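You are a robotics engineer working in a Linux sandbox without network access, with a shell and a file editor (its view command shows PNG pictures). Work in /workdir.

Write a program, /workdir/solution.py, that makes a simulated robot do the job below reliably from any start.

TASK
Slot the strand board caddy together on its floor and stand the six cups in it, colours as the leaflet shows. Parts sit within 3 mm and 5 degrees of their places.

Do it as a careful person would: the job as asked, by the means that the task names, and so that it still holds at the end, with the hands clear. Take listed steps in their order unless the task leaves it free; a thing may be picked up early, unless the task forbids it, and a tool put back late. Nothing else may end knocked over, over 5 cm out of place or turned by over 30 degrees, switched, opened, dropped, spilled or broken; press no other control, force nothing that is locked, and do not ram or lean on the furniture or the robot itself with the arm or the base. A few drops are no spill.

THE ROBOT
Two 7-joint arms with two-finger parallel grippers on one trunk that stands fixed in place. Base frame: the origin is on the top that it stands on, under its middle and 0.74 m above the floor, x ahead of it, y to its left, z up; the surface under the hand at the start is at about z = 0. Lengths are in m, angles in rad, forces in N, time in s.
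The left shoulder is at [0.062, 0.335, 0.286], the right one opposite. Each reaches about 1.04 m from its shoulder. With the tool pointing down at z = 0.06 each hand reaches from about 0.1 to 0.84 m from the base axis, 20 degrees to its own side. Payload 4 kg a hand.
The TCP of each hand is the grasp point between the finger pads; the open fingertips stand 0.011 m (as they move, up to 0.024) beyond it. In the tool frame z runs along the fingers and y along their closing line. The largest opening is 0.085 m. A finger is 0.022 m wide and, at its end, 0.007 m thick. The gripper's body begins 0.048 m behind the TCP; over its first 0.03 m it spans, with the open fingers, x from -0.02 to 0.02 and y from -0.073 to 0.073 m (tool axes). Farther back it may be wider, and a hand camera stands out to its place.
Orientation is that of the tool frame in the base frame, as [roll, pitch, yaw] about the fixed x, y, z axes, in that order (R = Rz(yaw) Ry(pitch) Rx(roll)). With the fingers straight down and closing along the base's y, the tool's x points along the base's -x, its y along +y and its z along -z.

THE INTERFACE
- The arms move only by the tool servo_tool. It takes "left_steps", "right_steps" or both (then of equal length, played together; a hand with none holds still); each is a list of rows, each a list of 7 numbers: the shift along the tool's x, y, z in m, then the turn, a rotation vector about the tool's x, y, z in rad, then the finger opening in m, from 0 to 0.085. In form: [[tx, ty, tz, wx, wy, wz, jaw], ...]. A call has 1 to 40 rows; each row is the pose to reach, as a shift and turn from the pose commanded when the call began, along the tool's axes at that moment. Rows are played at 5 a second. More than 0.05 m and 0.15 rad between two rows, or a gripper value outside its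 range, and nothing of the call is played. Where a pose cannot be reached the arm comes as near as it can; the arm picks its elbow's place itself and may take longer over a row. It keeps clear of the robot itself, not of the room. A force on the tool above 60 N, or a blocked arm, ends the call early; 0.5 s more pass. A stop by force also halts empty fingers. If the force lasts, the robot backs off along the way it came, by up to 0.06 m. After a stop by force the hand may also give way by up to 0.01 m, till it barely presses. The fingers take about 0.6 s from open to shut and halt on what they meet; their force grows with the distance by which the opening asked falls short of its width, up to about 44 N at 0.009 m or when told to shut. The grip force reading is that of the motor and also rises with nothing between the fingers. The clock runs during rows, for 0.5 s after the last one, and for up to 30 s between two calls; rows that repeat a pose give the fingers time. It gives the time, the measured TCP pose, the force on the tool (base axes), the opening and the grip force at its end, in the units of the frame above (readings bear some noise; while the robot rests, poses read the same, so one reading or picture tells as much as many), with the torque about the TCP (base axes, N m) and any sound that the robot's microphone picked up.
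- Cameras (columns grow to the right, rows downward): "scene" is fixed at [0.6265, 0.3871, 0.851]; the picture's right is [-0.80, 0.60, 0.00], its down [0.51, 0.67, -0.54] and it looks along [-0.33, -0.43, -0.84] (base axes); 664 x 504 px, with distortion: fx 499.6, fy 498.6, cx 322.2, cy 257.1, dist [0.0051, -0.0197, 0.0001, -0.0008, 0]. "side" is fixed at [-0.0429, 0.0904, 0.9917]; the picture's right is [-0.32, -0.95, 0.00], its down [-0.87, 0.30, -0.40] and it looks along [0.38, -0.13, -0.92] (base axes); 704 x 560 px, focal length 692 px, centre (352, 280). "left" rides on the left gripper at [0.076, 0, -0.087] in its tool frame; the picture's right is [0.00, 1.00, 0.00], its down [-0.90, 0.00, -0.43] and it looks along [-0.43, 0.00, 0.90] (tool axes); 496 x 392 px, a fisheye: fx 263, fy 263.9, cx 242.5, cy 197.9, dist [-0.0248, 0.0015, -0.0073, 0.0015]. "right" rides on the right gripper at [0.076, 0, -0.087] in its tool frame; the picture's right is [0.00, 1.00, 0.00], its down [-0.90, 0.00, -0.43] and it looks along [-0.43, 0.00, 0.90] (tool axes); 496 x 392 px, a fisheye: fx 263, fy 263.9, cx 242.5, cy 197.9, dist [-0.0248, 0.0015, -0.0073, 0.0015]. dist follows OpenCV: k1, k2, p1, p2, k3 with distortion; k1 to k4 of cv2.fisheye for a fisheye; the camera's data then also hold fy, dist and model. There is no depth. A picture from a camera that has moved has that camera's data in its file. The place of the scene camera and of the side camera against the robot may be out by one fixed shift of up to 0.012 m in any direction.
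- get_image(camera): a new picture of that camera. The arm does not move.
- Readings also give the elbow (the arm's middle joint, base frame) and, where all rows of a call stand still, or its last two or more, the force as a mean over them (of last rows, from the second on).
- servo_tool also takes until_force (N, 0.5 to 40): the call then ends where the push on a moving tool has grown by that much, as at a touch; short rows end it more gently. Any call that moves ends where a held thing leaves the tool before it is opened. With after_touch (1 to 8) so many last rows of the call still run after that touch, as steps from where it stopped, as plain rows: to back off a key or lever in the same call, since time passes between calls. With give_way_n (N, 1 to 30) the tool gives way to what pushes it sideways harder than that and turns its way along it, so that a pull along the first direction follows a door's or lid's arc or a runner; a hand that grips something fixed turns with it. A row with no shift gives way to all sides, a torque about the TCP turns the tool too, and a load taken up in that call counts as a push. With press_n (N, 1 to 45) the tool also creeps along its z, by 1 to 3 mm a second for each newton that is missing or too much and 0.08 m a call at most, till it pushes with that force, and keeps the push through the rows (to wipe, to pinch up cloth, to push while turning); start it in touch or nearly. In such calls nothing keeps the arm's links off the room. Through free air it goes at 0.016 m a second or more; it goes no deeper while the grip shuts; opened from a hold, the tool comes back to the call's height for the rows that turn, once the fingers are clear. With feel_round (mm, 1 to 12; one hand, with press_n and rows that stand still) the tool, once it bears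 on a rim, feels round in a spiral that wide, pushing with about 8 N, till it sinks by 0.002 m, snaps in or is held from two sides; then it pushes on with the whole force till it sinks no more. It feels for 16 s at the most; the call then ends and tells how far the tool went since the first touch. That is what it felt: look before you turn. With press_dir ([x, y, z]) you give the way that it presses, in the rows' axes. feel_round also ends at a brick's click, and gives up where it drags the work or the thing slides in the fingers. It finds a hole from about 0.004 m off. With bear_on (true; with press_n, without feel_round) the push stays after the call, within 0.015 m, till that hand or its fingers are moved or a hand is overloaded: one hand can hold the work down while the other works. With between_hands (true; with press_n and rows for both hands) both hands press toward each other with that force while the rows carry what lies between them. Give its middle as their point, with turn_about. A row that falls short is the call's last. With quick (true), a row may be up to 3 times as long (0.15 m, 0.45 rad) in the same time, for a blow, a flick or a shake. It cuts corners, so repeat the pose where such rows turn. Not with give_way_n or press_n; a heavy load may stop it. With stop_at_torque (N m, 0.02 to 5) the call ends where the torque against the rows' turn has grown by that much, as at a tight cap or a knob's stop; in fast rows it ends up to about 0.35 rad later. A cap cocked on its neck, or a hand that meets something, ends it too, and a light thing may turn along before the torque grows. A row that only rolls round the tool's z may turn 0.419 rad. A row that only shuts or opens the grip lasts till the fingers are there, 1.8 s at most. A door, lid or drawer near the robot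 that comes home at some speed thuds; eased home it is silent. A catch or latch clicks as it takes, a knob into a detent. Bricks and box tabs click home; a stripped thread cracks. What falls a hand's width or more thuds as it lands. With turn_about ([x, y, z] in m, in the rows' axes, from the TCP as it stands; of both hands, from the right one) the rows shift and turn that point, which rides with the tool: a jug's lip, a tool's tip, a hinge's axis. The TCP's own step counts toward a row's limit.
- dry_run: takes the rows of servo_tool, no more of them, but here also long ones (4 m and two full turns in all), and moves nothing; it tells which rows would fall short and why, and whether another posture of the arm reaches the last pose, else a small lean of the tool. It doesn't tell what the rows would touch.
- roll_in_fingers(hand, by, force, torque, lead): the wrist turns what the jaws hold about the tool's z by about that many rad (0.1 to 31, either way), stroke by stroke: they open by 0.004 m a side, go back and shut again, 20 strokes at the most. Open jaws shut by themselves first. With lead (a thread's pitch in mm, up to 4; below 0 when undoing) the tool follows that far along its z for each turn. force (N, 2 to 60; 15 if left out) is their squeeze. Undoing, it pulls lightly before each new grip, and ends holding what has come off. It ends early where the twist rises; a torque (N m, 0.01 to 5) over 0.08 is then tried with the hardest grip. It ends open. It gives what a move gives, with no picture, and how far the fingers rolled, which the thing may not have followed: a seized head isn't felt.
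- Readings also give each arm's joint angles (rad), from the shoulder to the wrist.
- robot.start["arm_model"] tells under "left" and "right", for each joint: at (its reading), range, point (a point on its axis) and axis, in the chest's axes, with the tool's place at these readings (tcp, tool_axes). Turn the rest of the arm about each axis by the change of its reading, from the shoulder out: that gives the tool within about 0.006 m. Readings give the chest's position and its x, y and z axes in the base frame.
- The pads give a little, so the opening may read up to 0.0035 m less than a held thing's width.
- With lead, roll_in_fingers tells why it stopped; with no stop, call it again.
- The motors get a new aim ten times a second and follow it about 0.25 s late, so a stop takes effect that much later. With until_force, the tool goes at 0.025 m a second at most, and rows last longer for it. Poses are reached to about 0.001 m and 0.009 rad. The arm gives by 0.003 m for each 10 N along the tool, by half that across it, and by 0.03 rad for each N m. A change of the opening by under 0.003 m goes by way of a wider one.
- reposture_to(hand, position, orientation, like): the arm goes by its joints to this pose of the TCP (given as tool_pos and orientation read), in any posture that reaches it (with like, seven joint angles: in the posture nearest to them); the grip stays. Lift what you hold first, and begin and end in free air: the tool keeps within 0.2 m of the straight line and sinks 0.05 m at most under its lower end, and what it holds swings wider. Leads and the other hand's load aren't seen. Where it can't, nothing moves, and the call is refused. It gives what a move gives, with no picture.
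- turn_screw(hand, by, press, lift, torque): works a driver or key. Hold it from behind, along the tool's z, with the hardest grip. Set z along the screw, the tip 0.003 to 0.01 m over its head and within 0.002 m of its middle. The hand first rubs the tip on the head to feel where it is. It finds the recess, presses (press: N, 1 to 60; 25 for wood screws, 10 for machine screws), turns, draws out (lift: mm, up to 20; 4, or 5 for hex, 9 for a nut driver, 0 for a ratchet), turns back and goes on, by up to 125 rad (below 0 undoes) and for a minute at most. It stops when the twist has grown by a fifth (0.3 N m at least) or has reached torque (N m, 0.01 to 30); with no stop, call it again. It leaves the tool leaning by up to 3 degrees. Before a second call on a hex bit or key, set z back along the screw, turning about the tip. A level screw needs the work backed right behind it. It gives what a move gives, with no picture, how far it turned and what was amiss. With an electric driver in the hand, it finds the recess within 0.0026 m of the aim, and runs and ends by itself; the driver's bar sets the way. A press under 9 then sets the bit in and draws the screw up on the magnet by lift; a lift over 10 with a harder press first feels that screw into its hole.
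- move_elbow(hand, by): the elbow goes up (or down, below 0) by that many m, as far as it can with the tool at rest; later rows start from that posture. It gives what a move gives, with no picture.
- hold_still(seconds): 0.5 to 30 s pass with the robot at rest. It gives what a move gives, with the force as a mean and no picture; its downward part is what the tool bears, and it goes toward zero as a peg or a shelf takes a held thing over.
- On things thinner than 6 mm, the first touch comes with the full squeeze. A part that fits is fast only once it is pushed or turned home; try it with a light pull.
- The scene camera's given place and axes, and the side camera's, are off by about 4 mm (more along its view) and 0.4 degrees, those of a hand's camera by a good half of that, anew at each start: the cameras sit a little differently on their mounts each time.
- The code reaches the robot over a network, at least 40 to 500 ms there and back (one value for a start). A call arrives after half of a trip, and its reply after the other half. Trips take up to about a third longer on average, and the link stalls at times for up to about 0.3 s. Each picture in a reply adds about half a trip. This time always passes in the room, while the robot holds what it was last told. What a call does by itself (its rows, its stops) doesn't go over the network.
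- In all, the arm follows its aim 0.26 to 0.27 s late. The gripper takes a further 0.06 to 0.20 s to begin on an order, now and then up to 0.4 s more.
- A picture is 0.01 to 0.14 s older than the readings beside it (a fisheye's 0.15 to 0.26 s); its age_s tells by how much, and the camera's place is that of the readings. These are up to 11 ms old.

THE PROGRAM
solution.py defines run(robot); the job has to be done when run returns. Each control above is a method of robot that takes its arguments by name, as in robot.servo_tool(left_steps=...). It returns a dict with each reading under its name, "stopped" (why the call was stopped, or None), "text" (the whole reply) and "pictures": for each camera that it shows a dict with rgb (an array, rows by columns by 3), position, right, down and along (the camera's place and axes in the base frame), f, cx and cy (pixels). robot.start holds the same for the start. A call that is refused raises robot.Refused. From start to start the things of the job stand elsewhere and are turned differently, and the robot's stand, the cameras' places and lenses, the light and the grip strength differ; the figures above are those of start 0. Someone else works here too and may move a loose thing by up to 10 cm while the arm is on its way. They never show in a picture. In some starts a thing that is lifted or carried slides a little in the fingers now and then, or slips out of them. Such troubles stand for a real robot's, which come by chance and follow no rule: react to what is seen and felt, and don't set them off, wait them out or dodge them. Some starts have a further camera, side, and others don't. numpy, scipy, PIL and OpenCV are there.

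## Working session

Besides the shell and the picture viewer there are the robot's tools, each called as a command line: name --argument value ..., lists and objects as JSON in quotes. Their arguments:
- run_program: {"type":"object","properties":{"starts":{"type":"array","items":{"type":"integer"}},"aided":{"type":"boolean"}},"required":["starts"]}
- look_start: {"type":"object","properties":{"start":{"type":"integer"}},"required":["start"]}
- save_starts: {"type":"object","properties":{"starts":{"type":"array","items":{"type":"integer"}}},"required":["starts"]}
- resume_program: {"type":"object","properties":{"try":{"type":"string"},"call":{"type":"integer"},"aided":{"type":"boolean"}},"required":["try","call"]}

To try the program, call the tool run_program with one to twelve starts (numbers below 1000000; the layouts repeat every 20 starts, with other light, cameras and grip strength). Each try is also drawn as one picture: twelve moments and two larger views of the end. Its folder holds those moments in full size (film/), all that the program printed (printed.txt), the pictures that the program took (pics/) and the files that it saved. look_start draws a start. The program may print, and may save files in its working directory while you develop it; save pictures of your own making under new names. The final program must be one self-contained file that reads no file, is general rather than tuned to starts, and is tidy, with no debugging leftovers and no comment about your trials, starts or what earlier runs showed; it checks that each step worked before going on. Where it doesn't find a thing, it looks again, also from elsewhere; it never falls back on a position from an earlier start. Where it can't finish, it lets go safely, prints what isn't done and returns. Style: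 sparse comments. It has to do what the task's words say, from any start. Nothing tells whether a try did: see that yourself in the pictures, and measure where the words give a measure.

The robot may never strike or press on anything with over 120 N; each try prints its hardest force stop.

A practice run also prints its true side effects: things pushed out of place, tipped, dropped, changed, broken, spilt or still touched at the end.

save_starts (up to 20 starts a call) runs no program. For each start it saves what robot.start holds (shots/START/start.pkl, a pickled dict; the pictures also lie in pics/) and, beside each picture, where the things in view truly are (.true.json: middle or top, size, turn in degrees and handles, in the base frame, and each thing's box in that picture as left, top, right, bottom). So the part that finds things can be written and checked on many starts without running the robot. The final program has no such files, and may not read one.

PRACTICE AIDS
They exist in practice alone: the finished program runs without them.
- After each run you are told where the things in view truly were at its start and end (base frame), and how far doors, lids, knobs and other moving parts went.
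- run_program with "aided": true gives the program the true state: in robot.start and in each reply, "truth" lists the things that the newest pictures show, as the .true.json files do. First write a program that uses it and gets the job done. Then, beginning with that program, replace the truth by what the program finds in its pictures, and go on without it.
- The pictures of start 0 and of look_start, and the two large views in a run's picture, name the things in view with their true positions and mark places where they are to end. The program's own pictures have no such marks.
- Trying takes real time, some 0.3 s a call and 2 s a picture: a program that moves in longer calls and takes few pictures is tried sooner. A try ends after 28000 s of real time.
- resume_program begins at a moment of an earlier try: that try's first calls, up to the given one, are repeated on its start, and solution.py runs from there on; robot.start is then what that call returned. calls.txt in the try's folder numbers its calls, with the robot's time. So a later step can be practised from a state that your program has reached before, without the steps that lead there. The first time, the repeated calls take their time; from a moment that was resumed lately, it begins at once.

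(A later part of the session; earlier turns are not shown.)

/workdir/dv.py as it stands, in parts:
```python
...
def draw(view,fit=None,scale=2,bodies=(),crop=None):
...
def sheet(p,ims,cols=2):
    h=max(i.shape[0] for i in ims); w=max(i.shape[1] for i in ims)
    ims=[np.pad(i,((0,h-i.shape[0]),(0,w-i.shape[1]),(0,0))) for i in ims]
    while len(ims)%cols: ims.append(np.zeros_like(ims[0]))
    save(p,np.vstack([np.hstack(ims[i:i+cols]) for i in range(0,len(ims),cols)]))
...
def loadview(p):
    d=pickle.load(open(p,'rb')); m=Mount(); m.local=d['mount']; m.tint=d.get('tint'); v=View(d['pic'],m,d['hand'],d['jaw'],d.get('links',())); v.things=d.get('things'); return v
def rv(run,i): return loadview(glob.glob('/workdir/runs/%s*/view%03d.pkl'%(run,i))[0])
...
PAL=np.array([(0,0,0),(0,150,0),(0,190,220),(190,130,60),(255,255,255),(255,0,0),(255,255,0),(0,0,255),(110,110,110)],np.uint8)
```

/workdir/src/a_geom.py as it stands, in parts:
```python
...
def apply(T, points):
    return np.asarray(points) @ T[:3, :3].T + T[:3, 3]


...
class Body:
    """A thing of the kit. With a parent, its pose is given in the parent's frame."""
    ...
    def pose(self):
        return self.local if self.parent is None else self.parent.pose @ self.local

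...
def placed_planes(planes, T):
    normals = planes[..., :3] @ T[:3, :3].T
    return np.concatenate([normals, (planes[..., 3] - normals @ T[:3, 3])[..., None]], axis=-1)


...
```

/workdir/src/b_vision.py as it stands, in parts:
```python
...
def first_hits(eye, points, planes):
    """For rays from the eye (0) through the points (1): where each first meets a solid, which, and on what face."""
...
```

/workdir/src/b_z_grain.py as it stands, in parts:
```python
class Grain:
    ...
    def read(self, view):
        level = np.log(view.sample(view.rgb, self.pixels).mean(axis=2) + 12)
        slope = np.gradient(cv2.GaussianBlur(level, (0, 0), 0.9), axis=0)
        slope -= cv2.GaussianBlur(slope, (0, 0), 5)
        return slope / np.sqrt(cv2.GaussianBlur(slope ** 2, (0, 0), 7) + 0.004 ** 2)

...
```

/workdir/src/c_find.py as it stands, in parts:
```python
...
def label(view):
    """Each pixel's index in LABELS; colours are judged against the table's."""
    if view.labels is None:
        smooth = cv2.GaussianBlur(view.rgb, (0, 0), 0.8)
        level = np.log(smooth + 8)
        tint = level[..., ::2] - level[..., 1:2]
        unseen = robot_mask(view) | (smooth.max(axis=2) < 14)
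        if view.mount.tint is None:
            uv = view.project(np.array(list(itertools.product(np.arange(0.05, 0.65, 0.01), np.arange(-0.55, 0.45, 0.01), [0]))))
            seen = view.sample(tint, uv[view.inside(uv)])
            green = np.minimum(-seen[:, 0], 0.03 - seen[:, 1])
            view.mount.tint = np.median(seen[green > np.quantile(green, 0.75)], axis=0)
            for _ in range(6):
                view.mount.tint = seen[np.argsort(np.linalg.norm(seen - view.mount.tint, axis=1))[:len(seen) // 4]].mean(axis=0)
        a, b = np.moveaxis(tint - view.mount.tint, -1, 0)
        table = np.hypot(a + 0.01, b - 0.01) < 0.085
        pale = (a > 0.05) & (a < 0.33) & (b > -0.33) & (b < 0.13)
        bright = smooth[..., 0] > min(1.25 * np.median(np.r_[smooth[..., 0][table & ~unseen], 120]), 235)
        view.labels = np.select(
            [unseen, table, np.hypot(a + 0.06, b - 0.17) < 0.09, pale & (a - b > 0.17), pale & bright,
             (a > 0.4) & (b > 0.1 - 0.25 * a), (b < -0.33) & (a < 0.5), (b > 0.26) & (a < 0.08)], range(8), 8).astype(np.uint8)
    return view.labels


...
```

run_program --starts '[7,8,15]'

```text
start 7: the program ran to its end; ended at 121 s after 46 calls; force stops 0; side effects: none; picture: runs/012_start7/film.png
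truly, at the start (base frame, m): caddy floor middle [0.327, -0.161, 0.006], turned -20.0 degrees; caddy side middle [0.271, 0.106, 0.034], turned -82.0 degrees; caddy side middle [0.378, 0.122, 0.034], turned -82.0 degrees; cross board middle [0.307, 0.111, 0.028], turned -82.0 degrees; cross board middle [0.342, 0.116, 0.028], turned -82.0 degrees; cross board middle [0.414, 0.127, 0.028], turned -82.0 degrees; cross board middle [0.449, 0.132, 0.028], turned -82.0 degrees; handle board middle [0.485, 0.137, 0.066], turned -82.0 degrees; red parts cup middle [0.196, -0.375, 0.031], turned -28.0 degrees; red parts cup middle [0.359, -0.428, 0.031], turned 18.0 degrees; yellow parts cup middle [0.413, -0.338, 0.031], turned -149.0 degrees; yellow parts cup middle [0.381, -0.525, 0.031], turned -61.0 degrees; blue parts cup middle [0.515, -0.358, 0.031], turned 172.0 degrees; blue parts cup middle [0.08, -0.49, 0.031], turned 159.0 degrees; caddy leaflet middle [0.679, -0.19, 0.133], turned -89.0 degrees; slotted board holder middle [0.378, 0.122, 0.011], turned -82.0 degrees
truly, at the end (base frame, m): caddy floor middle [0.327, -0.161, 0.006], turned -20.0 degrees; caddy side middle [0.252, 0.048, 0.023], turned -75.0 degrees; caddy side middle [0.378, 0.122, 0.034], turned -82.0 degrees; cross board middle [0.307, 0.111, 0.028], turned -82.0 degrees; cross board middle [0.342, 0.116, 0.028], turned -82.0 degrees; cross board middle [0.414, 0.127, 0.028], turned -82.0 degrees; cross board middle [0.449, 0.132, 0.028], turned -82.0 degrees; handle board middle [0.485, 0.137, 0.066], turned -82.0 degrees; red parts cup middle [0.196, -0.375, 0.031], turned -28.0 degrees; red parts cup middle [0.359, -0.428, 0.031], turned 18.0 degrees; yellow parts cup middle [0.413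, -0.338, 0.031], turned -149.0 degrees; yellow parts cup middle [0.381, -0.525, 0.031], turned -61.0 degrees; blue parts cup middle [0.515, -0.358, 0.031], turned 172.0 degrees; blue parts cup middle [0.08, -0.49, 0.031], turned 159.0 degrees; slotted board holder middle [0.378, 0.122, 0.011], turned -82.0 degrees
TROUBLE the side board slipped out of the left hand
CHECKPOINT t7 t 93.7

start 8: the program ran to its end; ended at 931 s after 364 calls; force stops 0; side effects: none; picture: runs/012_start8/film.png
truly, at the start (base frame, m): caddy floor middle [0.386, -0.038, 0.006], turned 86.0 degrees; caddy side middle [0.241, 0.257, 0.034], turned -69.0 degrees; caddy side middle [0.342, 0.296, 0.034], turned -69.0 degrees; cross board middle [0.275, 0.27, 0.028], turned -69.0 degrees; cross board middle [0.309, 0.283, 0.028], turned -69.0 degrees; cross board middle [0.376, 0.308, 0.028], turned -69.0 degrees; cross board middle [0.41, 0.321, 0.028], turned -69.0 degrees; handle board middle [0.443, 0.334, 0.066], turned -69.0 degrees; red parts cup middle [0.534, -0.29, 0.031], turned 157.0 degrees; red parts cup middle [0.401, -0.332, 0.031], turned 61.0 degrees; yellow parts cup middle [0.2, 0.014, 0.031], turned 37.0 degrees; yellow parts cup middle [0.053, -0.17, 0.031], turned 173.0 degrees; blue parts cup middle [0.429, -0.239, 0.031], turned 151.0 degrees; blue parts cup middle [0.096, -0.03, 0.031], turned 163.0 degrees; caddy leaflet middle [0.636, 0.078, 0.133], turned -87.0 degrees; slotted board holder middle [0.342, 0.296, 0.011], turned -69.0 degrees
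truly, at the end (base frame, m): caddy floor middle [0.387, -0.033, 0.006], turned 87.0 degrees; caddy side middle [0.324, -0.029, 0.029], turned -93.0 degrees; caddy side middle [0.449, -0.036, 0.029], turned -93.0 degrees; cross board middle [0.381, -0.126, 0.034], turned 177.0 degrees; cross board middle [0.384, -0.063, 0.034], turned 177.0 degrees; cross board middle [0.392, 0.062, 0.034], turned 177.0 degrees; cross board middle [0.388, -0.001, 0.034], turned 177.0 degrees; handle board middle [0.386, -0.032, 0.072], turned -93.0 degrees; red parts cup middle [0.414, -0.096, 0.043], turned 177.0 degrees; red parts cup middle [0.36, 0.033, 0.043], turned 86.0 degrees; yellow parts cup middle [0.353, -0.031, 0.043], turned 87.0 degrees; yellow parts cup middle [0.418, -0.034, 0.043], turned 177.0 degrees; blue parts cup middle [0.42, 0.029, 0.043], turned 176.0 degrees; blue parts cup middle [0.351, -0.093, 0.043], turned 177.0 degrees; caddy leaflet middle [0.636, 0.078, 0.133], turned -87.0 degrees; slotted board holder middle [0.343, 0.296, 0.011], turned -69.0 degrees
DONE

start 15: the program ran to its end; ended at 605 s after 237 calls; force stops 0; side effects: none; picture: runs/012_start15/film.png
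truly, at the start (base frame, m): caddy floor middle [0.354, -0.094, 0.006], turned -91.0 degrees; caddy side middle [0.225, 0.262, 0.034], turned -109.0 degrees; caddy side middle [0.327, 0.226, 0.034], turned -109.0 degrees; cross board middle [0.259, 0.25, 0.028], turned -109.0 degrees; cross board middle [0.293, 0.238, 0.028], turned -109.0 degrees; cross board middle [0.361, 0.214, 0.028], turned -109.0 degrees; cross board middle [0.395, 0.202, 0.028], turned -109.0 degrees; handle board middle [0.428, 0.19, 0.066], turned -109.0 degrees; red parts cup middle [0.164, -0.114, 0.031], turned 58.0 degrees; red parts cup middle [0.44, -0.305, 0.031], turned 114.0 degrees; yellow parts cup middle [0.353, -0.267, 0.031], turned 104.0 degrees; yellow parts cup middle [0.385, -0.399, 0.031], turned -178.0 degrees; blue parts cup middle [0.495, -0.144, 0.031], turned 123.0 degrees; blue parts cup middle [0.204, -0.345, 0.031], turned 170.0 degrees; slotted board holder middle [0.327, 0.226, 0.011], turned -109.0 degrees; caddy leaflet middle [0.664, -0.122, 0.133], turned -92.0 degrees
truly, at the end (base frame, m): caddy floor middle [0.355, -0.093, 0.006], turned -91.0 degrees; caddy side middle [0.418, -0.095, 0.029], turned -91.0 degrees; caddy side middle [0.292, -0.093, 0.029], turned -91.0 degrees; cross board middle [0.353, -0.188, 0.034], turned 179.0 degrees; cross board middle [0.354, -0.125, 0.034], turned 179.0 degrees; cross board middle [0.355, -0.062, 0.034], turned 179.0 degrees; cross board middle [0.356, 0.001, 0.034], turned 179.0 degrees; handle board middle [0.355, -0.093, 0.072], turned -91.0 degrees; red parts cup middle [0.164, -0.114, 0.031], turned 58.0 degrees; red parts cup middle [0.44, -0.305, 0.031], turned 114.0 degrees; yellow parts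 cup middle [0.353, -0.267, 0.031], turned 104.0 degrees; yellow parts cup middle [0.385, -0.399, 0.031], turned -178.0 degrees; blue parts cup middle [0.495, -0.144, 0.031], turned 123.0 degrees; blue parts cup middle [0.204, -0.345, 0.031], turned 170.0 degrees; spacer sleeve middle [0.33, -0.515, 0.011], turned -90.0 degrees; spacer sleeve middle [0.385, -0.515, 0.011], turned -90.0 degrees
TROUBLE the yellow cup cannot be grasped
CHECKPOINT t15 t 601.3
```

```bash
cd /workdir; ls runs/012_start7 | head -30; cat runs/012_start7/log.txt | cut -c1-220 | head -60
```

```text
calls.txt
film
film.png
fit001.jpg
fit002.jpg
fit003.jpg
fit004.jpg
fit005.jpg
fit006.jpg
fit007.jpg
fit008.jpg
fit009.jpg
fit010.jpg
fit011.jpg
fit012.jpg
fit013.jpg
log.txt
pics
printed.txt
solution.py
survey.pkl
view001.pkl
view002.pkl
view003.pkl
view004.pkl
view005.pkl
view006.pkl
view007.pkl
view008.pkl
view009.pkl
survey 10 [] ('blue', 'yellow', 'red', 'red', 'yellow', 'blue') [0.78 0.44] 2
71 calibrate#4 floor [-0.1  1.5  0.   0.   0.  -9.9] sd [0.04 0.03 0.   0.   0.   1.04] ag 0.99 1575
 mount [ 1.9  0.5  4.5 -2.8  1.8 -0.8] sd [0.22 0.15 0.08 0.55 0.74 1.08] ag 0.99 1575
71 == left side board [   0.     0.    33.3 3141.6    0.     0. ] to [ 0. 63.] 0.0
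78 look#5 rack [ 0.6  3.7  0.   0.   0.  13.3] sd [0.06 0.03 0.   0.   0.   0.43] ag 0.95 127
82 look#6 rack [ 0.3 -0.2  0.   0.   0.   0.2] sd [0.06 0.03 0.   0.   0.   0.52] ag 0.94 81
86 down err [-0.3 -0.1 -0.2  1.6  5.  -1.7] aim [ 0.  0. -0.] F [ 0.3 -1.3 -0.2] M [0.01 0.   0.  ] op 21.9 
88 shut err [-0.5 -0.1 -0.1  1.6  5.  -1.7] aim [ 0.  0. -0.] F [-1.3 -0.7  0.1] M [0.03 0.02 0.  ] op 8.9 
88 look#7 side board [ 0.5 -0.5  0.   0.   0.  -1.3] sd [0.57 0.09 0.   0.   0.   1.44] ag 0.90 55
91 lifted err [-0.9 -0.7  0.2 -0.6  2.  -1.7] aim [0. 0. 0.] F [ 0.2  0.  -0.6] M [ 0.01  0.01 -0.02] op 8.9 
94 STOP stopped in row 8 (left hand): the held thing left the tool; the commanded pose is now the measured one op 0.0 [319.   -3.8 125.7]
94 TROUBLE the side board slipped out of the left hand stopped in row 8 (left hand): the held thing left the tool; the commanded pose is now the measured one
   keep#8 end
   keep#9 end
   keep#10 end
   keep#11 lost
   keep#12 lost
   keep#13 lost
```

```bash
cd /workdir && tail -50 runs/012_start15/log.txt | cut -c1-200
```

```text
461    peck [-0.1 -0.2  0.8] at [-0.4  0.1  4.9] h 16.6 False [-0.7  0.3 -0.2]
461 look#56 floor [ 0.1  0.3  0.   0.   0.  -0.1] sd [0.06 0.05 0.   0.   0.   0.76] ag 0.93 88
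465    home h 0.2 [ 0.3 -0.3  0.5] [ 0.   -0.02  0.  ]
470 look#57 floor [ 0.1  0.   0.   0.   0.  -0.7] sd [0.05 0.05 0.   0.   0.   0.53] ag 0.99 115
470 == right handle board [  -0.    -0.   108.3    0.  3141.6    0. ] to [0. 0.] 0.0
476 look#58 rack [-0.6  0.4  0.   0.   0.  -0.1] sd [0.12 0.05 0.   0.   0.   0.82] ag 0.79 227
480 look#59 rack [-0.1  0.1  0.   0.   0.   0.2] sd [0.11 0.05 0.   0.   0.   0.72] ag 0.80 222
484 down err [ 1.  -0.4 -0.2 -0.6  0.  -3.1] aim [ 0.  0. -0.] F [-0.3  0.   0. ] M [ 0.01  0.01 -0.02] op 21.8 
486 shut err [ 0.9 -0.5 -0.  -0.4 -0.   5.9] aim [ 0.  0. -0.] F [ 0.5 -0.7  0.8] M [0.   0.01 0.01] op 8.7 
486 look#60 handle board [-0.1 -0.  -0.   0.  -0.   1.9] sd [0.25 0.13 0.   0.   0.   1.79] ag 0.85 87
489 lifted err [ 1.  -0.   0.2 -0.4 -0.   5.9] aim [0. 0. 0.] F [0.4 0.2 0.4] M [0.03 0.04 0.01] op 8.7 
494 look#61 floor [-0.2 -0.6  0.   0.   0.   1.2] sd [0.07 0.05 0.   0.   0.   0.66] ag 0.97 143
506    peck [0. 0. 0.] at [ 1.  -0.8  1.2] h 16.1 False [ 0.6  0.9 -0.8]
506 look#62 floor [ 0.9  0.   0.   0.   0.  -1. ] sd [0.05 0.05 0.   0.   0.   0.58] ag 0.96 86
512    home h 0.1 [-0.5  0.2  1.1] [0.07 0.02 0.01]
517 look#63 floor [-0.3 -0.2  0.   0.   0.   1.8] sd [0.05 0.05 0.   0.   0.   0.61] ag 0.96 140
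517 == right yellow cup [   0.     0.    60.8 3141.6    0.     0. ] to [ 0.  31.5] 1.6
525 look#64 yellow cup [ -1.   -1.1   0.    0.    0.  236. ] sd [0.12 0.1  0.   0.   0.   7.61] ag 0.98 117
525 refind yellow cup [0. 0. 0. 0. 0. 0.] 0
   keep#65 search
532 refind yellow cup [ -0.6  -0.6   0.    0.    0.  233.4] 1.6814564564564565
532 == right yellow cup [   0.     0.    60.8 3141.6    0.     0. ] to [ 0.  31.5] 1.6
538 look#66 yellow cup [-0.2 -0.1  0.   0.   0.   4.3] sd [0.17 0.13 0.   0.   0.   9.47] ag 0.96 86
538 refind yellow cup [0. 0. 0. 0. 0. 0.] 0
   keep#67 search
545 refind yellow cup [-0.4  0.   0.   0.   0.   2.6] 1.8461187864976498
545 == right yellow cup [   0.     0.    60.8 3141.6    0.     0. ] to [ 0.  31.5] 1.6
551 look#68 yellow cup [ 0.2 -0.2  0.   0.   0.   4.8] sd [0.14 0.13 0.   0.   0.   8.34] ag 1.00 94
551 refind yellow cup [0. 0. 0. 0. 0. 0.] 0
   keep#69 search
558 refind yellow cup [-0.1  0.   0.   0.   0.  -1.6] 1.8079855671081992
558 == right yellow cup [   0.     0.    60.8 3141.6    0.     0. ] to [ 0.  31.5] 1.6
565 look#70 yellow cup [-0.2 -0.2  0.   0.   0.   5.5] sd [0.16 0.12 0.   0.   0.   8.81] ag 0.93 84
565 refind yellow cup [0. 0. 0. 0. 0. 0.] 0
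   keep#71 search
572 refind yellow cup [ 0.2 -0.1  0.   0.   0.  -2.2] 1.813671622495152
572 == right yellow cup [   0.     0.    60.8 3141.6    0.     0. ] to [ 0.  31.5] 1.6
580 look#72 yellow cup [-0.  -0.1  0.   0.   0.  12.2] sd [0.14 0.14 0.   0.   0.   8.72] ag 0.96 90
580 refind yellow cup [0. 0. 0. 0. 0. 0.] 0
   keep#73 search
587 refind yellow cup [ -0.6   0.    0.    0.    0.  -12.9] 1.7790960451977402
587 == right yellow cup [   0.     0.    60.8 3141.6    0.     0. ] to [ 0.  31.5] 1.6
594 look#74 yellow cup [ 0.8 -0.3  0.   0.   0.  10.5] sd [0.13 0.09 0.   0.   0.   6.58] ag 0.91 82
594 refind yellow cup [0. 0. 0. 0. 0. 0.] 0
   keep#75 search
601 refind yellow cup [ 0.2  0.1  0.   0.   0.  15.9] 1.7844651374063139
601 TROUBLE the yellow cup cannot be grasped None
   keep#76 end
   keep#77 end
   keep#78 end
```

View /workdir/runs/012_start7/film.png

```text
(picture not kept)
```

```bash
cd /workdir && cat > t22.py <<'E'
exec(open('dv.py').read())
sheet('v/a.png',[cv2.imread('runs/012_start7/fit%03d.jpg'%i)[...,::-1][::2,::2] for i in (8,9,10,11,12,13)],3)
ims=[]
for i in (64,66,65):
    v=rv('012_start15',i); ims+= [cv2.imread('runs/012_start15/fit%03d.jpg'%i)[...,::-1][::2,::2], PAL[label(v)]]
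sheet('v/b.png',ims,2)
E
python t22.py; tail -12 runs/012_start7/calls.txt | cut -c1-200
```

```text
35 94.1 s get_image
36 94.4 s get_image
37 96.7 s servo_tool
38 100.0 s servo_tool
39 100.0 s get_image
40 105.0 s servo_tool
41 105.0 s get_image
42 108.0 s move_elbow
43 110.1 s move_elbow
44 118.0 s servo_tool
45 120.9 s servo_tool
46 121.0 s get_image
```

View /workdir/v/a.png

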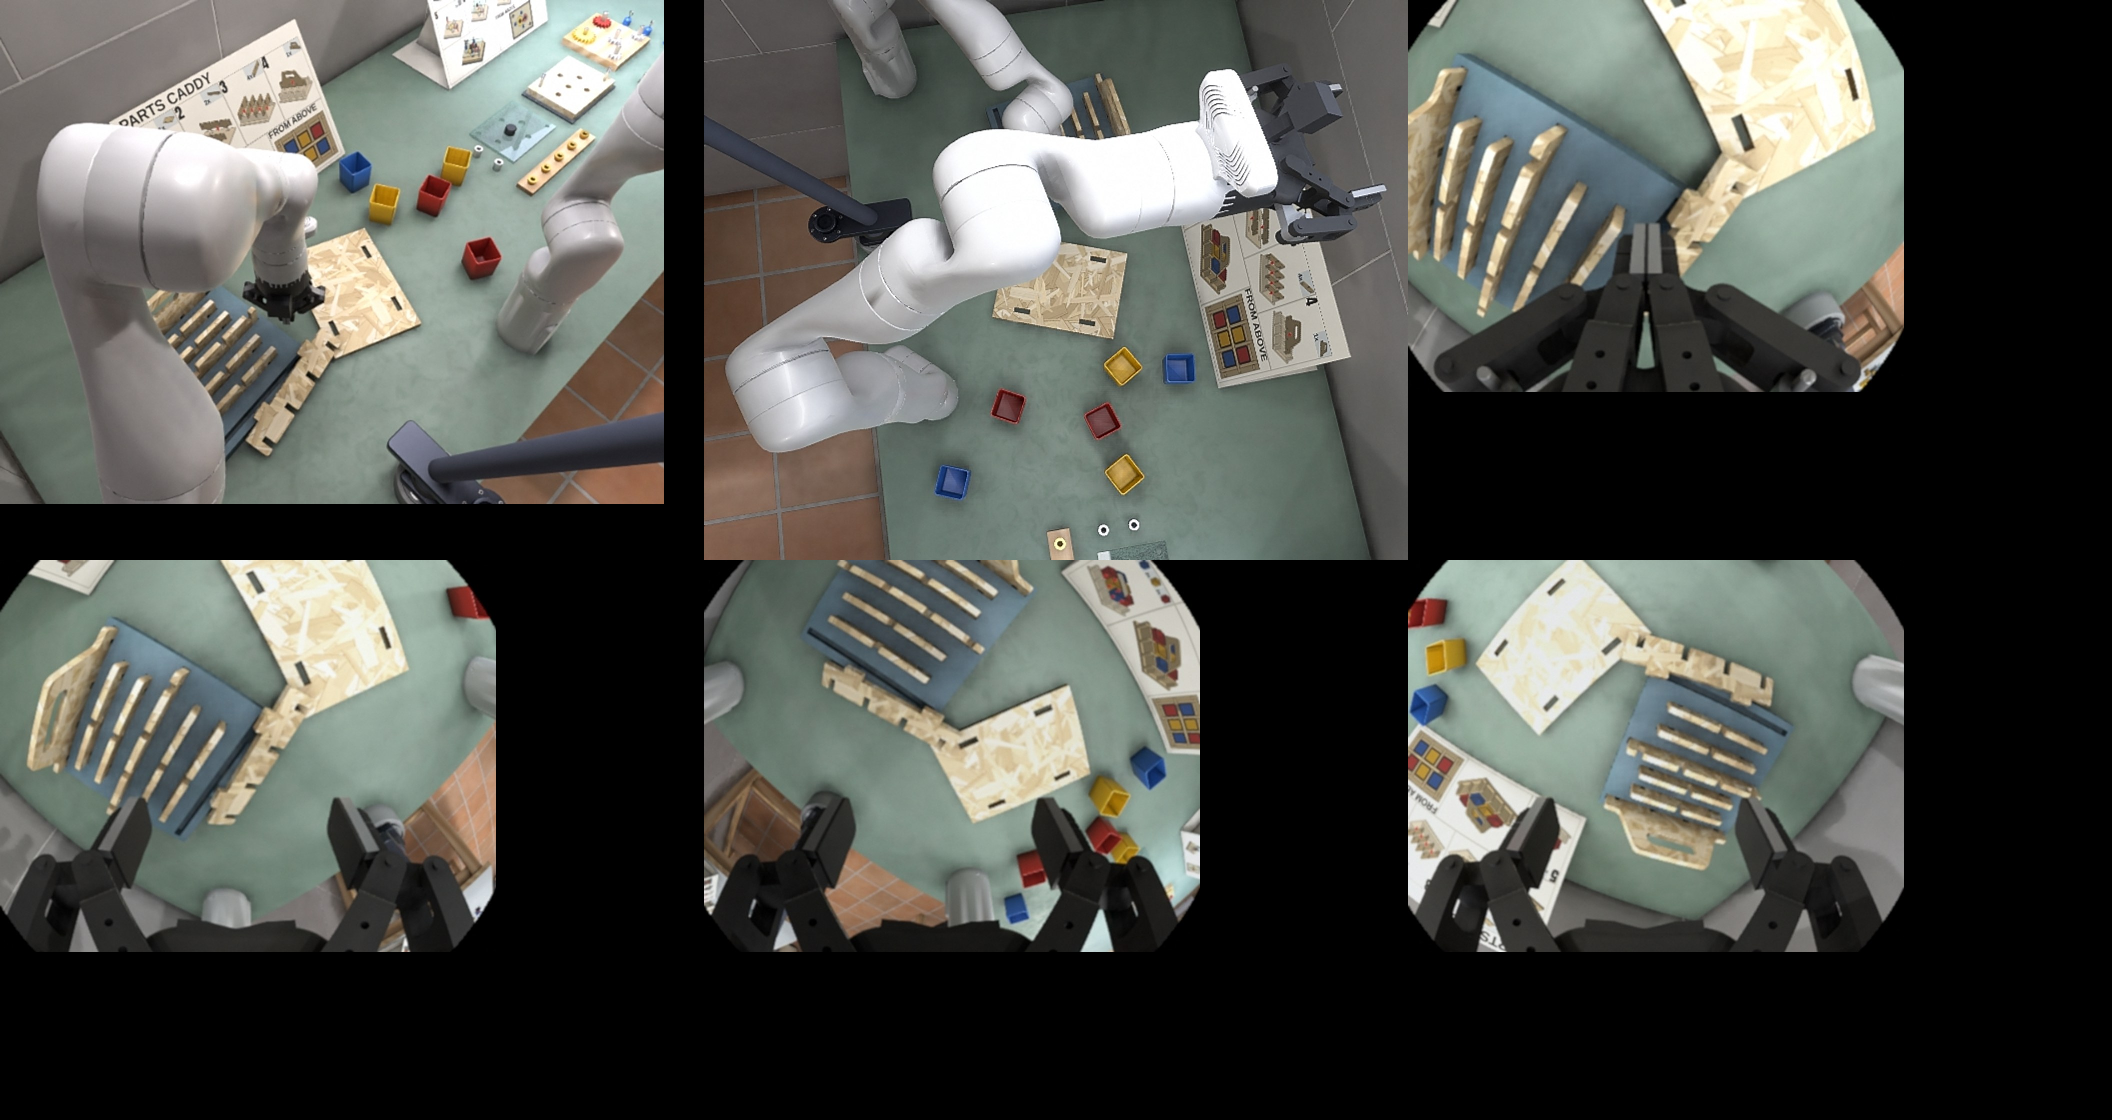

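View /workdir/v/b.png

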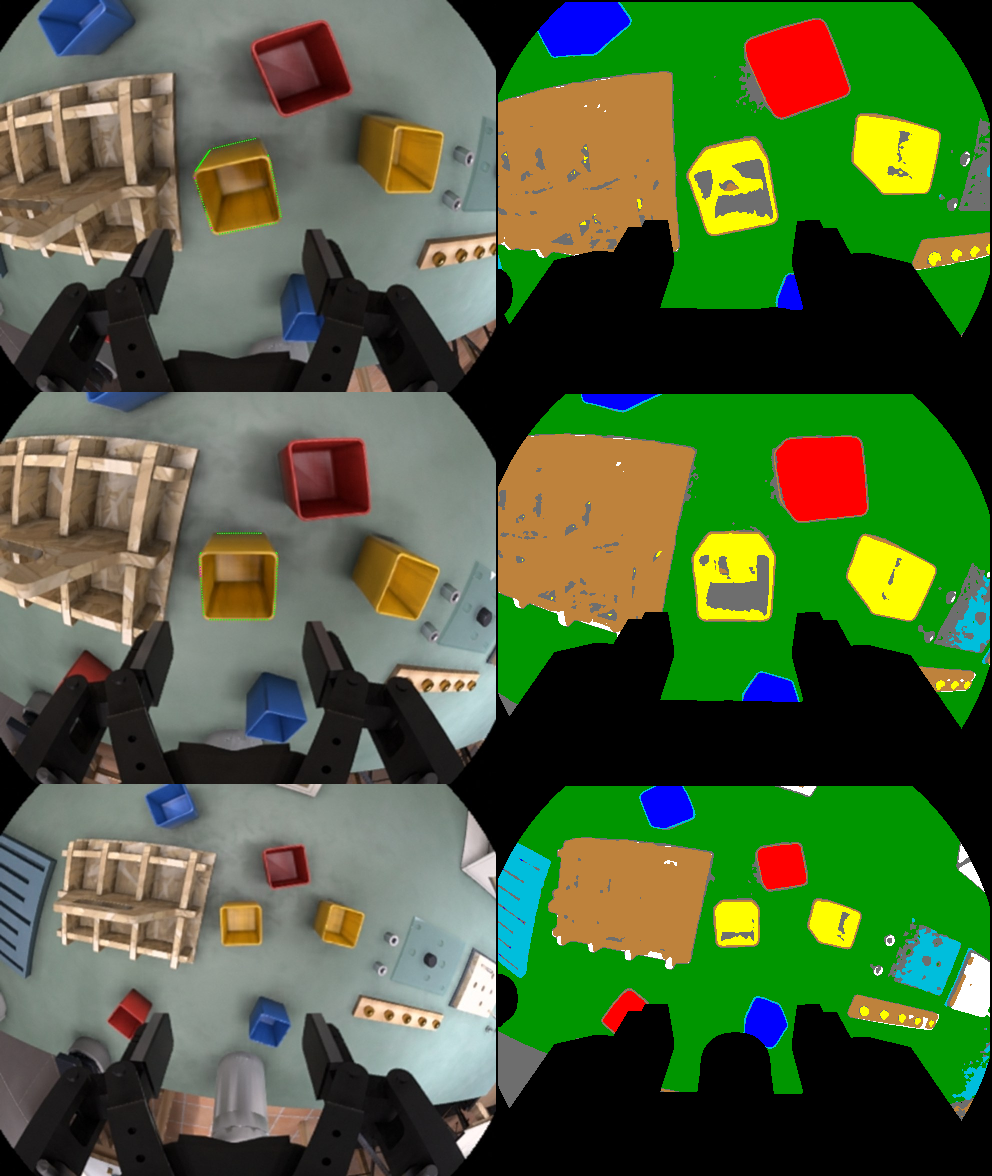

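```bash
cd /workdir && grep -v -e look# -e ' down err' -e ' shut err' -e ' lifted err' runs/012_start8/log.txt | cut -c1-130 | head -120; grep -e SLID -e amiss -e STOP -e differ runs/012_start15/log.txt | cut -c1-150
```

```text
survey 10 [] ('blue', 'yellow', 'red', 'red', 'yellow', 'blue') [0.79 0.63] 2
85 calibrate#4 floor [  0.3   4.1   0.    0.    0.  -11.6] sd [0.04 0.03 0.   0.   0.   1.  ] ag 0.98 1556
 mount [ 3.5  0.8  0.7 -2.9 -0.6 -0.5] sd [0.22 0.15 0.08 0.52 0.72 1.05] ag 0.98 1556
85 == right side board [  -0.    -0.    33.3    0.  3141.6    0. ] to [ 0. 63.] 3.1
122    peck [0. 0. 0.] at [-0.9  0.3 -1.1] h 5.0 False [ 1.6  0.3 -0.8]
126    home h 0.2 [-0.4  0.1 -0.1] [-0.07 -0.02  0.02]
131 == right side board [    2.1    -0.     34.8    -0.  -2971.6    -0. ] to [  0. -63.] 3.1
164    peck [0. 0. 0.] at [0.  0.3 0.4] h 6.2 False [-0.3  0.5 -0.9]
169    home h 0.9 [ 0.1  0.2 -0.4] [-0.03  0.    0.04]
174 == right cross board [  -0.    -0.    44.3    0.  3141.6    0. ] to [-94.5   0. ] 0.0
211    peck [0. 0. 0.] at [-0.4 -0.  -2.8] h 20.3 True [ 0.9  0.3 -0.1]
218    peck [0.1 0.1 0.4] at [ 0.5 -0.6 -1.5] h 16.6 False [ 0.3 -0.6  0.3]
223    home h 0.1 [-0.5 -1.2  1.7] [-0.03  0.02 -0.01]
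228 == right cross board [    2.1    -0.     45.8    -0.  -2971.6    -0. ] to [-31.5   0. ] 0.0
   SLID [-0.8  3.7 79.4] match 0.52
262    peck [0. 0. 0.] at [-0.4 -0.4  1.2] h 34.2 True [-0.4 -0.4 -0.1]
268    peck [ 0.1  0.  -0.7] at [-0.2 -0.4 -2. ] h 34.8 True [-0.8 -1.1  0.9]
276    peck [0.2 0.4 0.1] at [-0.5  0.  -1.1] h 23.2 True [ 0.3 -0.4  0. ]
282    peck [ 0.3  0.1 -0.7] at [ 0.4 -0.2 -2.3] h 23.7 True [-0.7 -0.3 -0.5]
289    peck [0.2 0.4 0.9] at [-0.3 -0.3  3.3] h 23.5 True [ 0.2  0.7 -0.8]
303    peck [0.3 0.5 1.5] at [-0.5  0.  -1.4] h 23.7 True [-0.5 -1.2  1.2]
310    peck [0.2 0.5 0.9] at [-0.3  0.1 -1.3] h 23.2 True [-0.3  0.1  0.1]
317    peck [0.6 0.3 1. ] at [-0.4 -0.1  2.3] h 23.8 True [ 0.  -1.   0.8]
323    peck [ 0.6  0.3 -0.1] at [0.4 0.5 2.2] h 23.3 True [ 0.1 -0.2 -0.1]
330    peck [1.1 0.1 1.6] at [1.  0.  4.6] h 23.3 True [ 0.3 -0.1 -0.7]
344    peck [ 0.   0.9 -0.3] at [-0.   0.3  2.5] h 21.8 True [-1.2 -0.5 -0.5]
   SLID [  0.2  -3.1 -41.3] match 0.54
351    peck [ 1.1 -0.3 -0.5] at [ 1.4 -0.2  0.1] h 21.5 True [-0.5  0.2  0.9]
359    peck [-0.2  0.9  1. ] at [-0.5  1.   2.1] h 15.9 False [ 0.   0.2 -0.5]
363    home h -0.3 [0.2 0.3 0.9] [0.01 0.04 0.  ]
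403 calibrate#47 floor [ 0.1 -0.5  0.   0.   0.  -2.3] sd [0.06 0.05 0.   0.   0.   2.36] ag 0.92 718
 mount [ 1.2  1.1  0.6 -1.2  7.4 -1.5] sd [0.32 0.42 0.18 1.38 1.09 2.58] ag 0.92 718
403 == left handle board [   2.1    0.   109.8 3130.3   -0.  -266.7] to [   0. -108.] 0.0
435    peck [0. 0. 0.] at [ 0.8  1.2 -6.5] h 16.2 True [-0.1  0.1 -2.1]
442    peck [0. 0. 0.] at [-0.8 -0.7  2.4] h 15.0 True [-0.7  0.2  0.7]
449    peck [0. 0. 0.] at [0.  0.1 2.2] h 15.3 True [ 0.  0. -2.]
456    peck [0. 0. 0.] at [-0.2  1.1  1.7] h 16.0 True [ 0.  -0.3 -0.3]
464    peck [ 0.2 -0.1 -0.5] at [1.  0.5 1. ] h 16.3 True [-0.9 -1.   0.5]
475    peck [ 0.1 -0.2 -1.5] at [ 0.5  0.  -7.8] h 17.1 True [-0.1  0.  -0.5]
484    peck [-0.  -0.2 -0.3] at [ 0.  -0.8  0.8] h 11.2 False [ 0.3 -0.1 -0.9]
491    home h 0.3 [0.3 0.4 0.7] [ 0.04 -0.02 -0.02]
496 == left cross board [  -0.    -0.    44.3    0.  3141.6    0. ] to [31.5  0. ] 0.0
537    peck [0. 0. 0.] at [ 0.5 -0.1 -2.3] h 16.9 False [-0.6  0.4 -0.8]
542    home h 0.2 [ 0.6 -0.1 -0.8] [ 0.01 -0.01 -0.01]
547 == left cross board [  -0.    -0.    44.3    0.  3141.6    0. ] to [94.5  0. ] 0.0
584    peck [0. 0. 0.] at [-0.2 -0.3  1. ] h 19.7 True [ 0.5  0.3 -0.8]
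592    peck [0.1 0.2 1.2] at [-0.1  0.1  1.8] h 20.8 True [ 0.2 -0.2 -0.7]
599    peck [0.  0.3 0.1] at [ 0.6 -0.   1.5] h 20.5 True [-0.2  0.4  0.3]
606    peck [-0.3  0.3 -2. ] at [-0.4  0.3 -4.7] h 21.2 True [-0.1  0.3  0.6]
614    peck [0. 0. 0.] at [ 0.2 -0.3 -2.2] h 17.1 False [-0.2  1.2 -1. ]
619    home h -0.2 [0.5 1.  0.5] [ 0.03  0.03 -0.01]
624 == left handle board [   2.1    0.   109.8 3130.3   -0.  -266.7] to [0. 0.] 3.1
659    peck [0. 0. 0.] at [ 0.7 -0.8 -0.1] h 21.3 True [ 0.8 -0.3  0. ]
666    peck [0. 0. 0.] at [-0.7 -0.8 -1.6] h 22.4 True [0.1 0.4 0. ]
674    peck [0. 0. 0.] at [-0.3 -0.7 -2.2] h 17.3 False [-0.6 -0.1 -1.1]
680    home h 0.5 [-0.2 -0.2  0.5] [-0.11 -0.02  0.  ]
685 == left yellow cup [    0.     -0.     60.8  2221.4 -2221.4    -0. ] to [ 0.  31.5] 0.0
   SLID [-0.5 -1.2 39.7] match 0.68
718    cup h 6.7 [0.2 0.2 0.1]
723 == left yellow cup [   0.     0.    60.8 3141.6    0.     0. ] to [  0.  -31.5] 4.7
   SLID [-1.3 -1.3 29.5] match 0.85
758    cup h 5.5 [-0.2 -0.1 -0.3]
763 == left blue cup [   -0.    -24.7    65.2 -3102.8     0.      0. ] to [-63.   31.5] 4.7
   SLID [-0.2 -1.6 11.4] match 0.91
798    cup h 6.1 [-0.3  0.7 -0.8]
820 == right red cup [   -0.    -24.7    65.2 -3102.8     0.      0. ] to [-63.  -31.5] 4.7
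   SLID [-0.8 -0.5 22.6] match 0.74
852    cup h 5.8 [0.  0.9 0.2]
857 == right red cup [   0.    24.7   65.2 3102.8    0.     0. ] to [63.  31.5] 4.7
889    cup h 3.1 [-1.2  0.1  0. ]
894 == right blue cup [   0.    24.7   65.2 3102.8    0.     0. ] to [ 63.  -31.5] 4.7
   SLID [ 1.1 -1.8 16.8] match 0.88
926    cup h 5.5 [ 0.1 -0.4  0.4]
   SLID [0.  5.4 1.3] match 0.56
   SLID [0.1 4.8 1.4] match 0.66
   SLID [0.1 2.5 4. ] match 0.67
```

```bash
cd /workdir && cat > t23.py <<'E'
exec(open('dv.py').read())
import matplotlib; matplotlib.use('Agg')
E
python t23.py 2>&1 | tail -1
cat > t23.py <<'E'
exec(open('dv.py').read())
# tint scatter by true class
cols={'wood':(190,130,60),'red':(255,0,0),'yellow':(255,255,0),'blue':(0,0,255),'rack':(0,190,220)}
ims=[]
for run in sys.argv[1:]:
    im=np.zeros((600,600,3),np.float32)
    for f in sorted(glob.glob('runs/%s/view*.pkl'%run))[4::3]:
        v=loadview(f); L=label(v)
        if v.hand is None: continue
        bodies=[Body(k,T,colour=c) for k,c,T in v.things if c in cols]
        smooth=cv2.GaussianBlur(v.rgb,(0,0),0.8); level=np.log(smooth+8); tint=level[...,::2]-level[...,1:2]-v.mount.tint
        px=np.stack(np.meshgrid(np.arange(0,496,5),np.arange(0,392,5)),-1).reshape(-1,2)
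        d=(px-v.centre)/v.focal; r=np.linalg.norm(d,axis=1,keepdims=True); ray=np.c_[d/r*np.sin(r*(1+0.025*r*r)),np.cos(r*(1+0.025*r*r))]
        planes=np.concatenate([placed_planes(b.shape.planes,b.pose) for b in bodies]); own=np.concatenate([[i]*len(b.shape.planes) for i,b in enumerate(bodies)])
        t,w,_=first_hits(v.pose[:3,3],apply(v.pose,ray),planes)
        cls=np.where(np.isfinite(t),np.array([list(cols).index(b.colour) for b in bodies])[own[w]],-1).reshape(79,100)
        for k,c in enumerate(cols):
            m=cv2.erode(np.uint8(cls==k),np.ones((3,3))).ravel()>0; m&=L[px[:,1],px[:,0]]>0
            ab=tint[px[m,1],px[m,0]]
            u=np.clip(np.int32((ab[:,0]+1.2)*170),0,599); vv=np.clip(np.int32((1.2-ab[:,1])*170),0,599)
            im[vv,u]=cols[c]
    for k in np.arange(-2,2.1,0.5):
        im[:,int(np.clip((k+1.2)*170,0,599))]+=50+60*(k==0); im[int(np.clip((1.2-k)*170,0,599))]+=50+60*(k==0)
    ims.append(im)
sheet('v/a.png',ims,3)
E
python t23.py 012_start15 012_start8 012_start7
```

```text
ModuleNotFoundError: No module named 'matplotlib'
```

View /workdir/v/a.png

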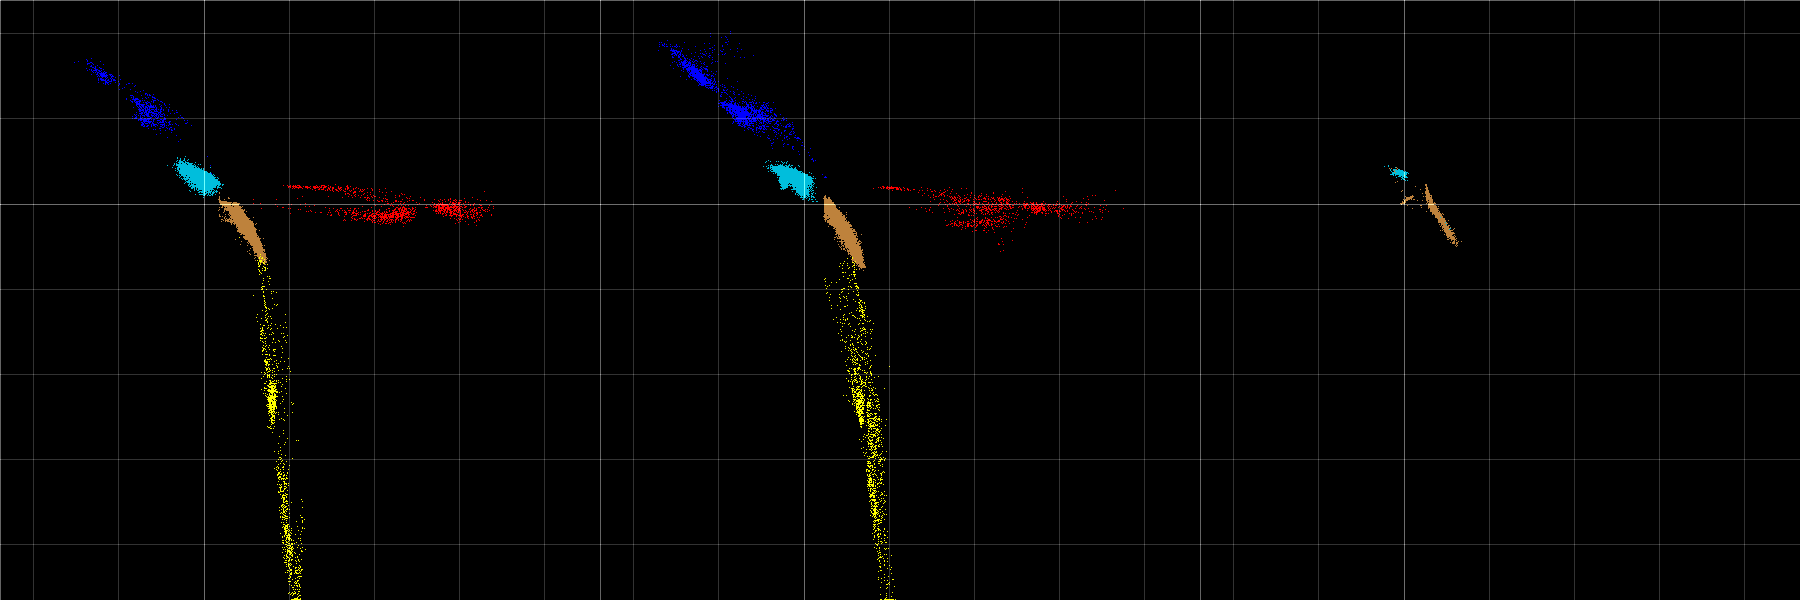

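```bash
cd /workdir && python - <<'E'
import re
s=open('src/c_find.py').read()
s=s.replace("pale = (a > 0.05) & (a < 0.33) & (b > -0.33) & (b < 0.13)","pale = (a > 0.05) & (a < 0.37) & (b > -0.37) & (b < 0.13)")
s=s.replace("(b < -0.33) & (a < 0.5), ","(b < -0.37) & (a < 0.45 - 0.15 * b), ")
open('src/c_find.py','w').write(s)
E
awk '$1>=228 && $1<=364 || /SLID/' runs/012_start8/log.txt | cut -c1-170 | head -24
```

```text
228 look#23 floor [ 0.2  0.4  0.   0.   0.  -2. ] sd [0.06 0.06 0.   0.   0.   0.64] ag 0.99 171
228 == right cross board [    2.1    -0.     45.8    -0.  -2971.6    -0. ] to [-31.5   0. ] 0.0
235 look#24 rack [ 0.1 -0.   0.   0.   0.   0.4] sd [0.08 0.04 0.   0.   0.   0.61] ag 0.99 156
238 look#25 rack [-0.   0.   0.   0.   0.  -0.7] sd [0.07 0.04 0.   0.   0.   0.62] ag 0.99 136
243 down err [ 0.4  0.8  0.5 -1.2  1.  -2.2] aim [ 0.  0. -0.] F [-0.5 -0.3  0.6] M [ 0.03 -0.02 -0.02] op 22.2 
245 shut err [ 0.6  0.6  0.5 -2.5  1.  -0.3] aim [ 0.  0. -0.] F [ 0.  -0.4  0.7] M [ 0.02 -0.01  0.06] op 8.8 
245 look#26 cross board [-0.1  0.4 -0.  -0.   0.   0.3] sd [0.18 0.09 0.   0.   0.   1.8 ] ag 0.98 50
249 lifted err [ 1.1  0.1  0.1 -1.4  1.  -1.2] aim [0. 0. 0.] F [ 0.3 -0.6  0.2] M [ 0.01 -0.01 -0.01] op 8.8 
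   SLID [-0.8  3.7 79.4] match 0.52
254 look#27 floor [-0.1 -0.   0.   0.   0.  -0.2] sd [0.07 0.07 0.   0.   0.   0.66] ag 0.96 149
262    peck [0. 0. 0.] at [-0.4 -0.4  1.2] h 34.2 True [-0.4 -0.4 -0.1]
263 look#28 floor [ 0.6 -0.4  0.   0.   0.   3.1] sd [0.06 0.06 0.   0.   0.   0.6 ] ag 1.00 120
268    peck [ 0.1  0.  -0.7] at [-0.2 -0.4 -2. ] h 34.8 True [-0.8 -1.1  0.9]
269 look#29 floor [ 0.5 -0.1  0.   0.   0.   3.9] sd [0.06 0.06 0.   0.   0.   0.62] ag 0.99 117
276    peck [0.2 0.4 0.1] at [-0.5  0.  -1.1] h 23.2 True [ 0.3 -0.4  0. ]
277 look#30 floor [0.2 0.1 0.  0.  0.  1.1] sd [0.06 0.05 0.   0.   0.   0.53] ag 0.99 114
282    peck [ 0.3  0.1 -0.7] at [ 0.4 -0.2 -2.3] h 23.7 True [-0.7 -0.3 -0.5]
284 look#31 floor [0.4 0.  0.  0.  0.  0.7] sd [0.06 0.06 0.   0.   0.   0.56] ag 0.99 114
289    peck [0.2 0.4 0.9] at [-0.3 -0.3  3.3] h 23.5 True [ 0.2  0.7 -0.8]
290 look#32 floor [ 0.2 -0.1  0.   0.   0.   2.2] sd [0.07 0.05 0.   0.   0.   0.57] ag 0.99 115
294 look#33 floor [0.4 0.  0.  0.  0.  0.2] sd [0.06 0.06 0.   0.   0.   0.62] ag 0.96 117
303    peck [0.3 0.5 1.5] at [-0.5  0.  -1.4] h 23.7 True [-0.5 -1.2  1.2]
304 look#34 floor [ 0.1 -0.1  0.   0.   0.  -0.1] sd [0.06 0.05 0.   0.   0.   0.54] ag 0.97 113
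310    peck [0.2 0.5 0.9] at [-0.3  0.1 -1.3] h 23.2 True [-0.3  0.1  0.1]
```

```bash
cd /workdir && cat > t22.py <<'E'
exec(open('dv.py').read())
ims=[]
for i in (26,27,28,31,39,42):
    v=rv('012_start8',i)
    ims.append(draw(v,None,3,crop=(150,0,350,300)))
sheet('v/a.png',ims,3)
E
python t22.py; grep -n "look#39\|look#4[0-3]\|SLID" runs/012_start8/log.txt | cut -c1-100 | head -8
```

```text
49:   SLID [-0.8  3.7 79.4] match 0.52
72:335 look#39 floor [0.4 0.2 0.  0.  0.  1.1] sd [0.06 0.06 0.   0.   0.   0.59] ag 0.99 121
74:   SLID [  0.2  -3.1 -41.3] match 0.54
75:345 look#40 floor [ 0.2 -0.1  0.   0.   0.   0.5] sd [0.06 0.05 0.   0.   0.   0.55] ag 0.96 111
77:353 look#41 floor [ 0.9 -0.1  0.   0.   0.   1.4] sd [0.06 0.05 0.   0.   0.   0.53] ag 0.98 112
79:359 look#42 floor [-0.   0.4  0.   0.   0.   0.7] sd [0.06 0.05 0.   0.   0.   0.51] ag 0.98 113
81:368 look#43 floor [-0.8 -0.1  0.   0.   0.   2.2] sd [0.06 0.06 0.   0.   0.   0.62] ag 1.00 155
163:   SLID [-0.5 -1.2 39.7] match 0.68
```

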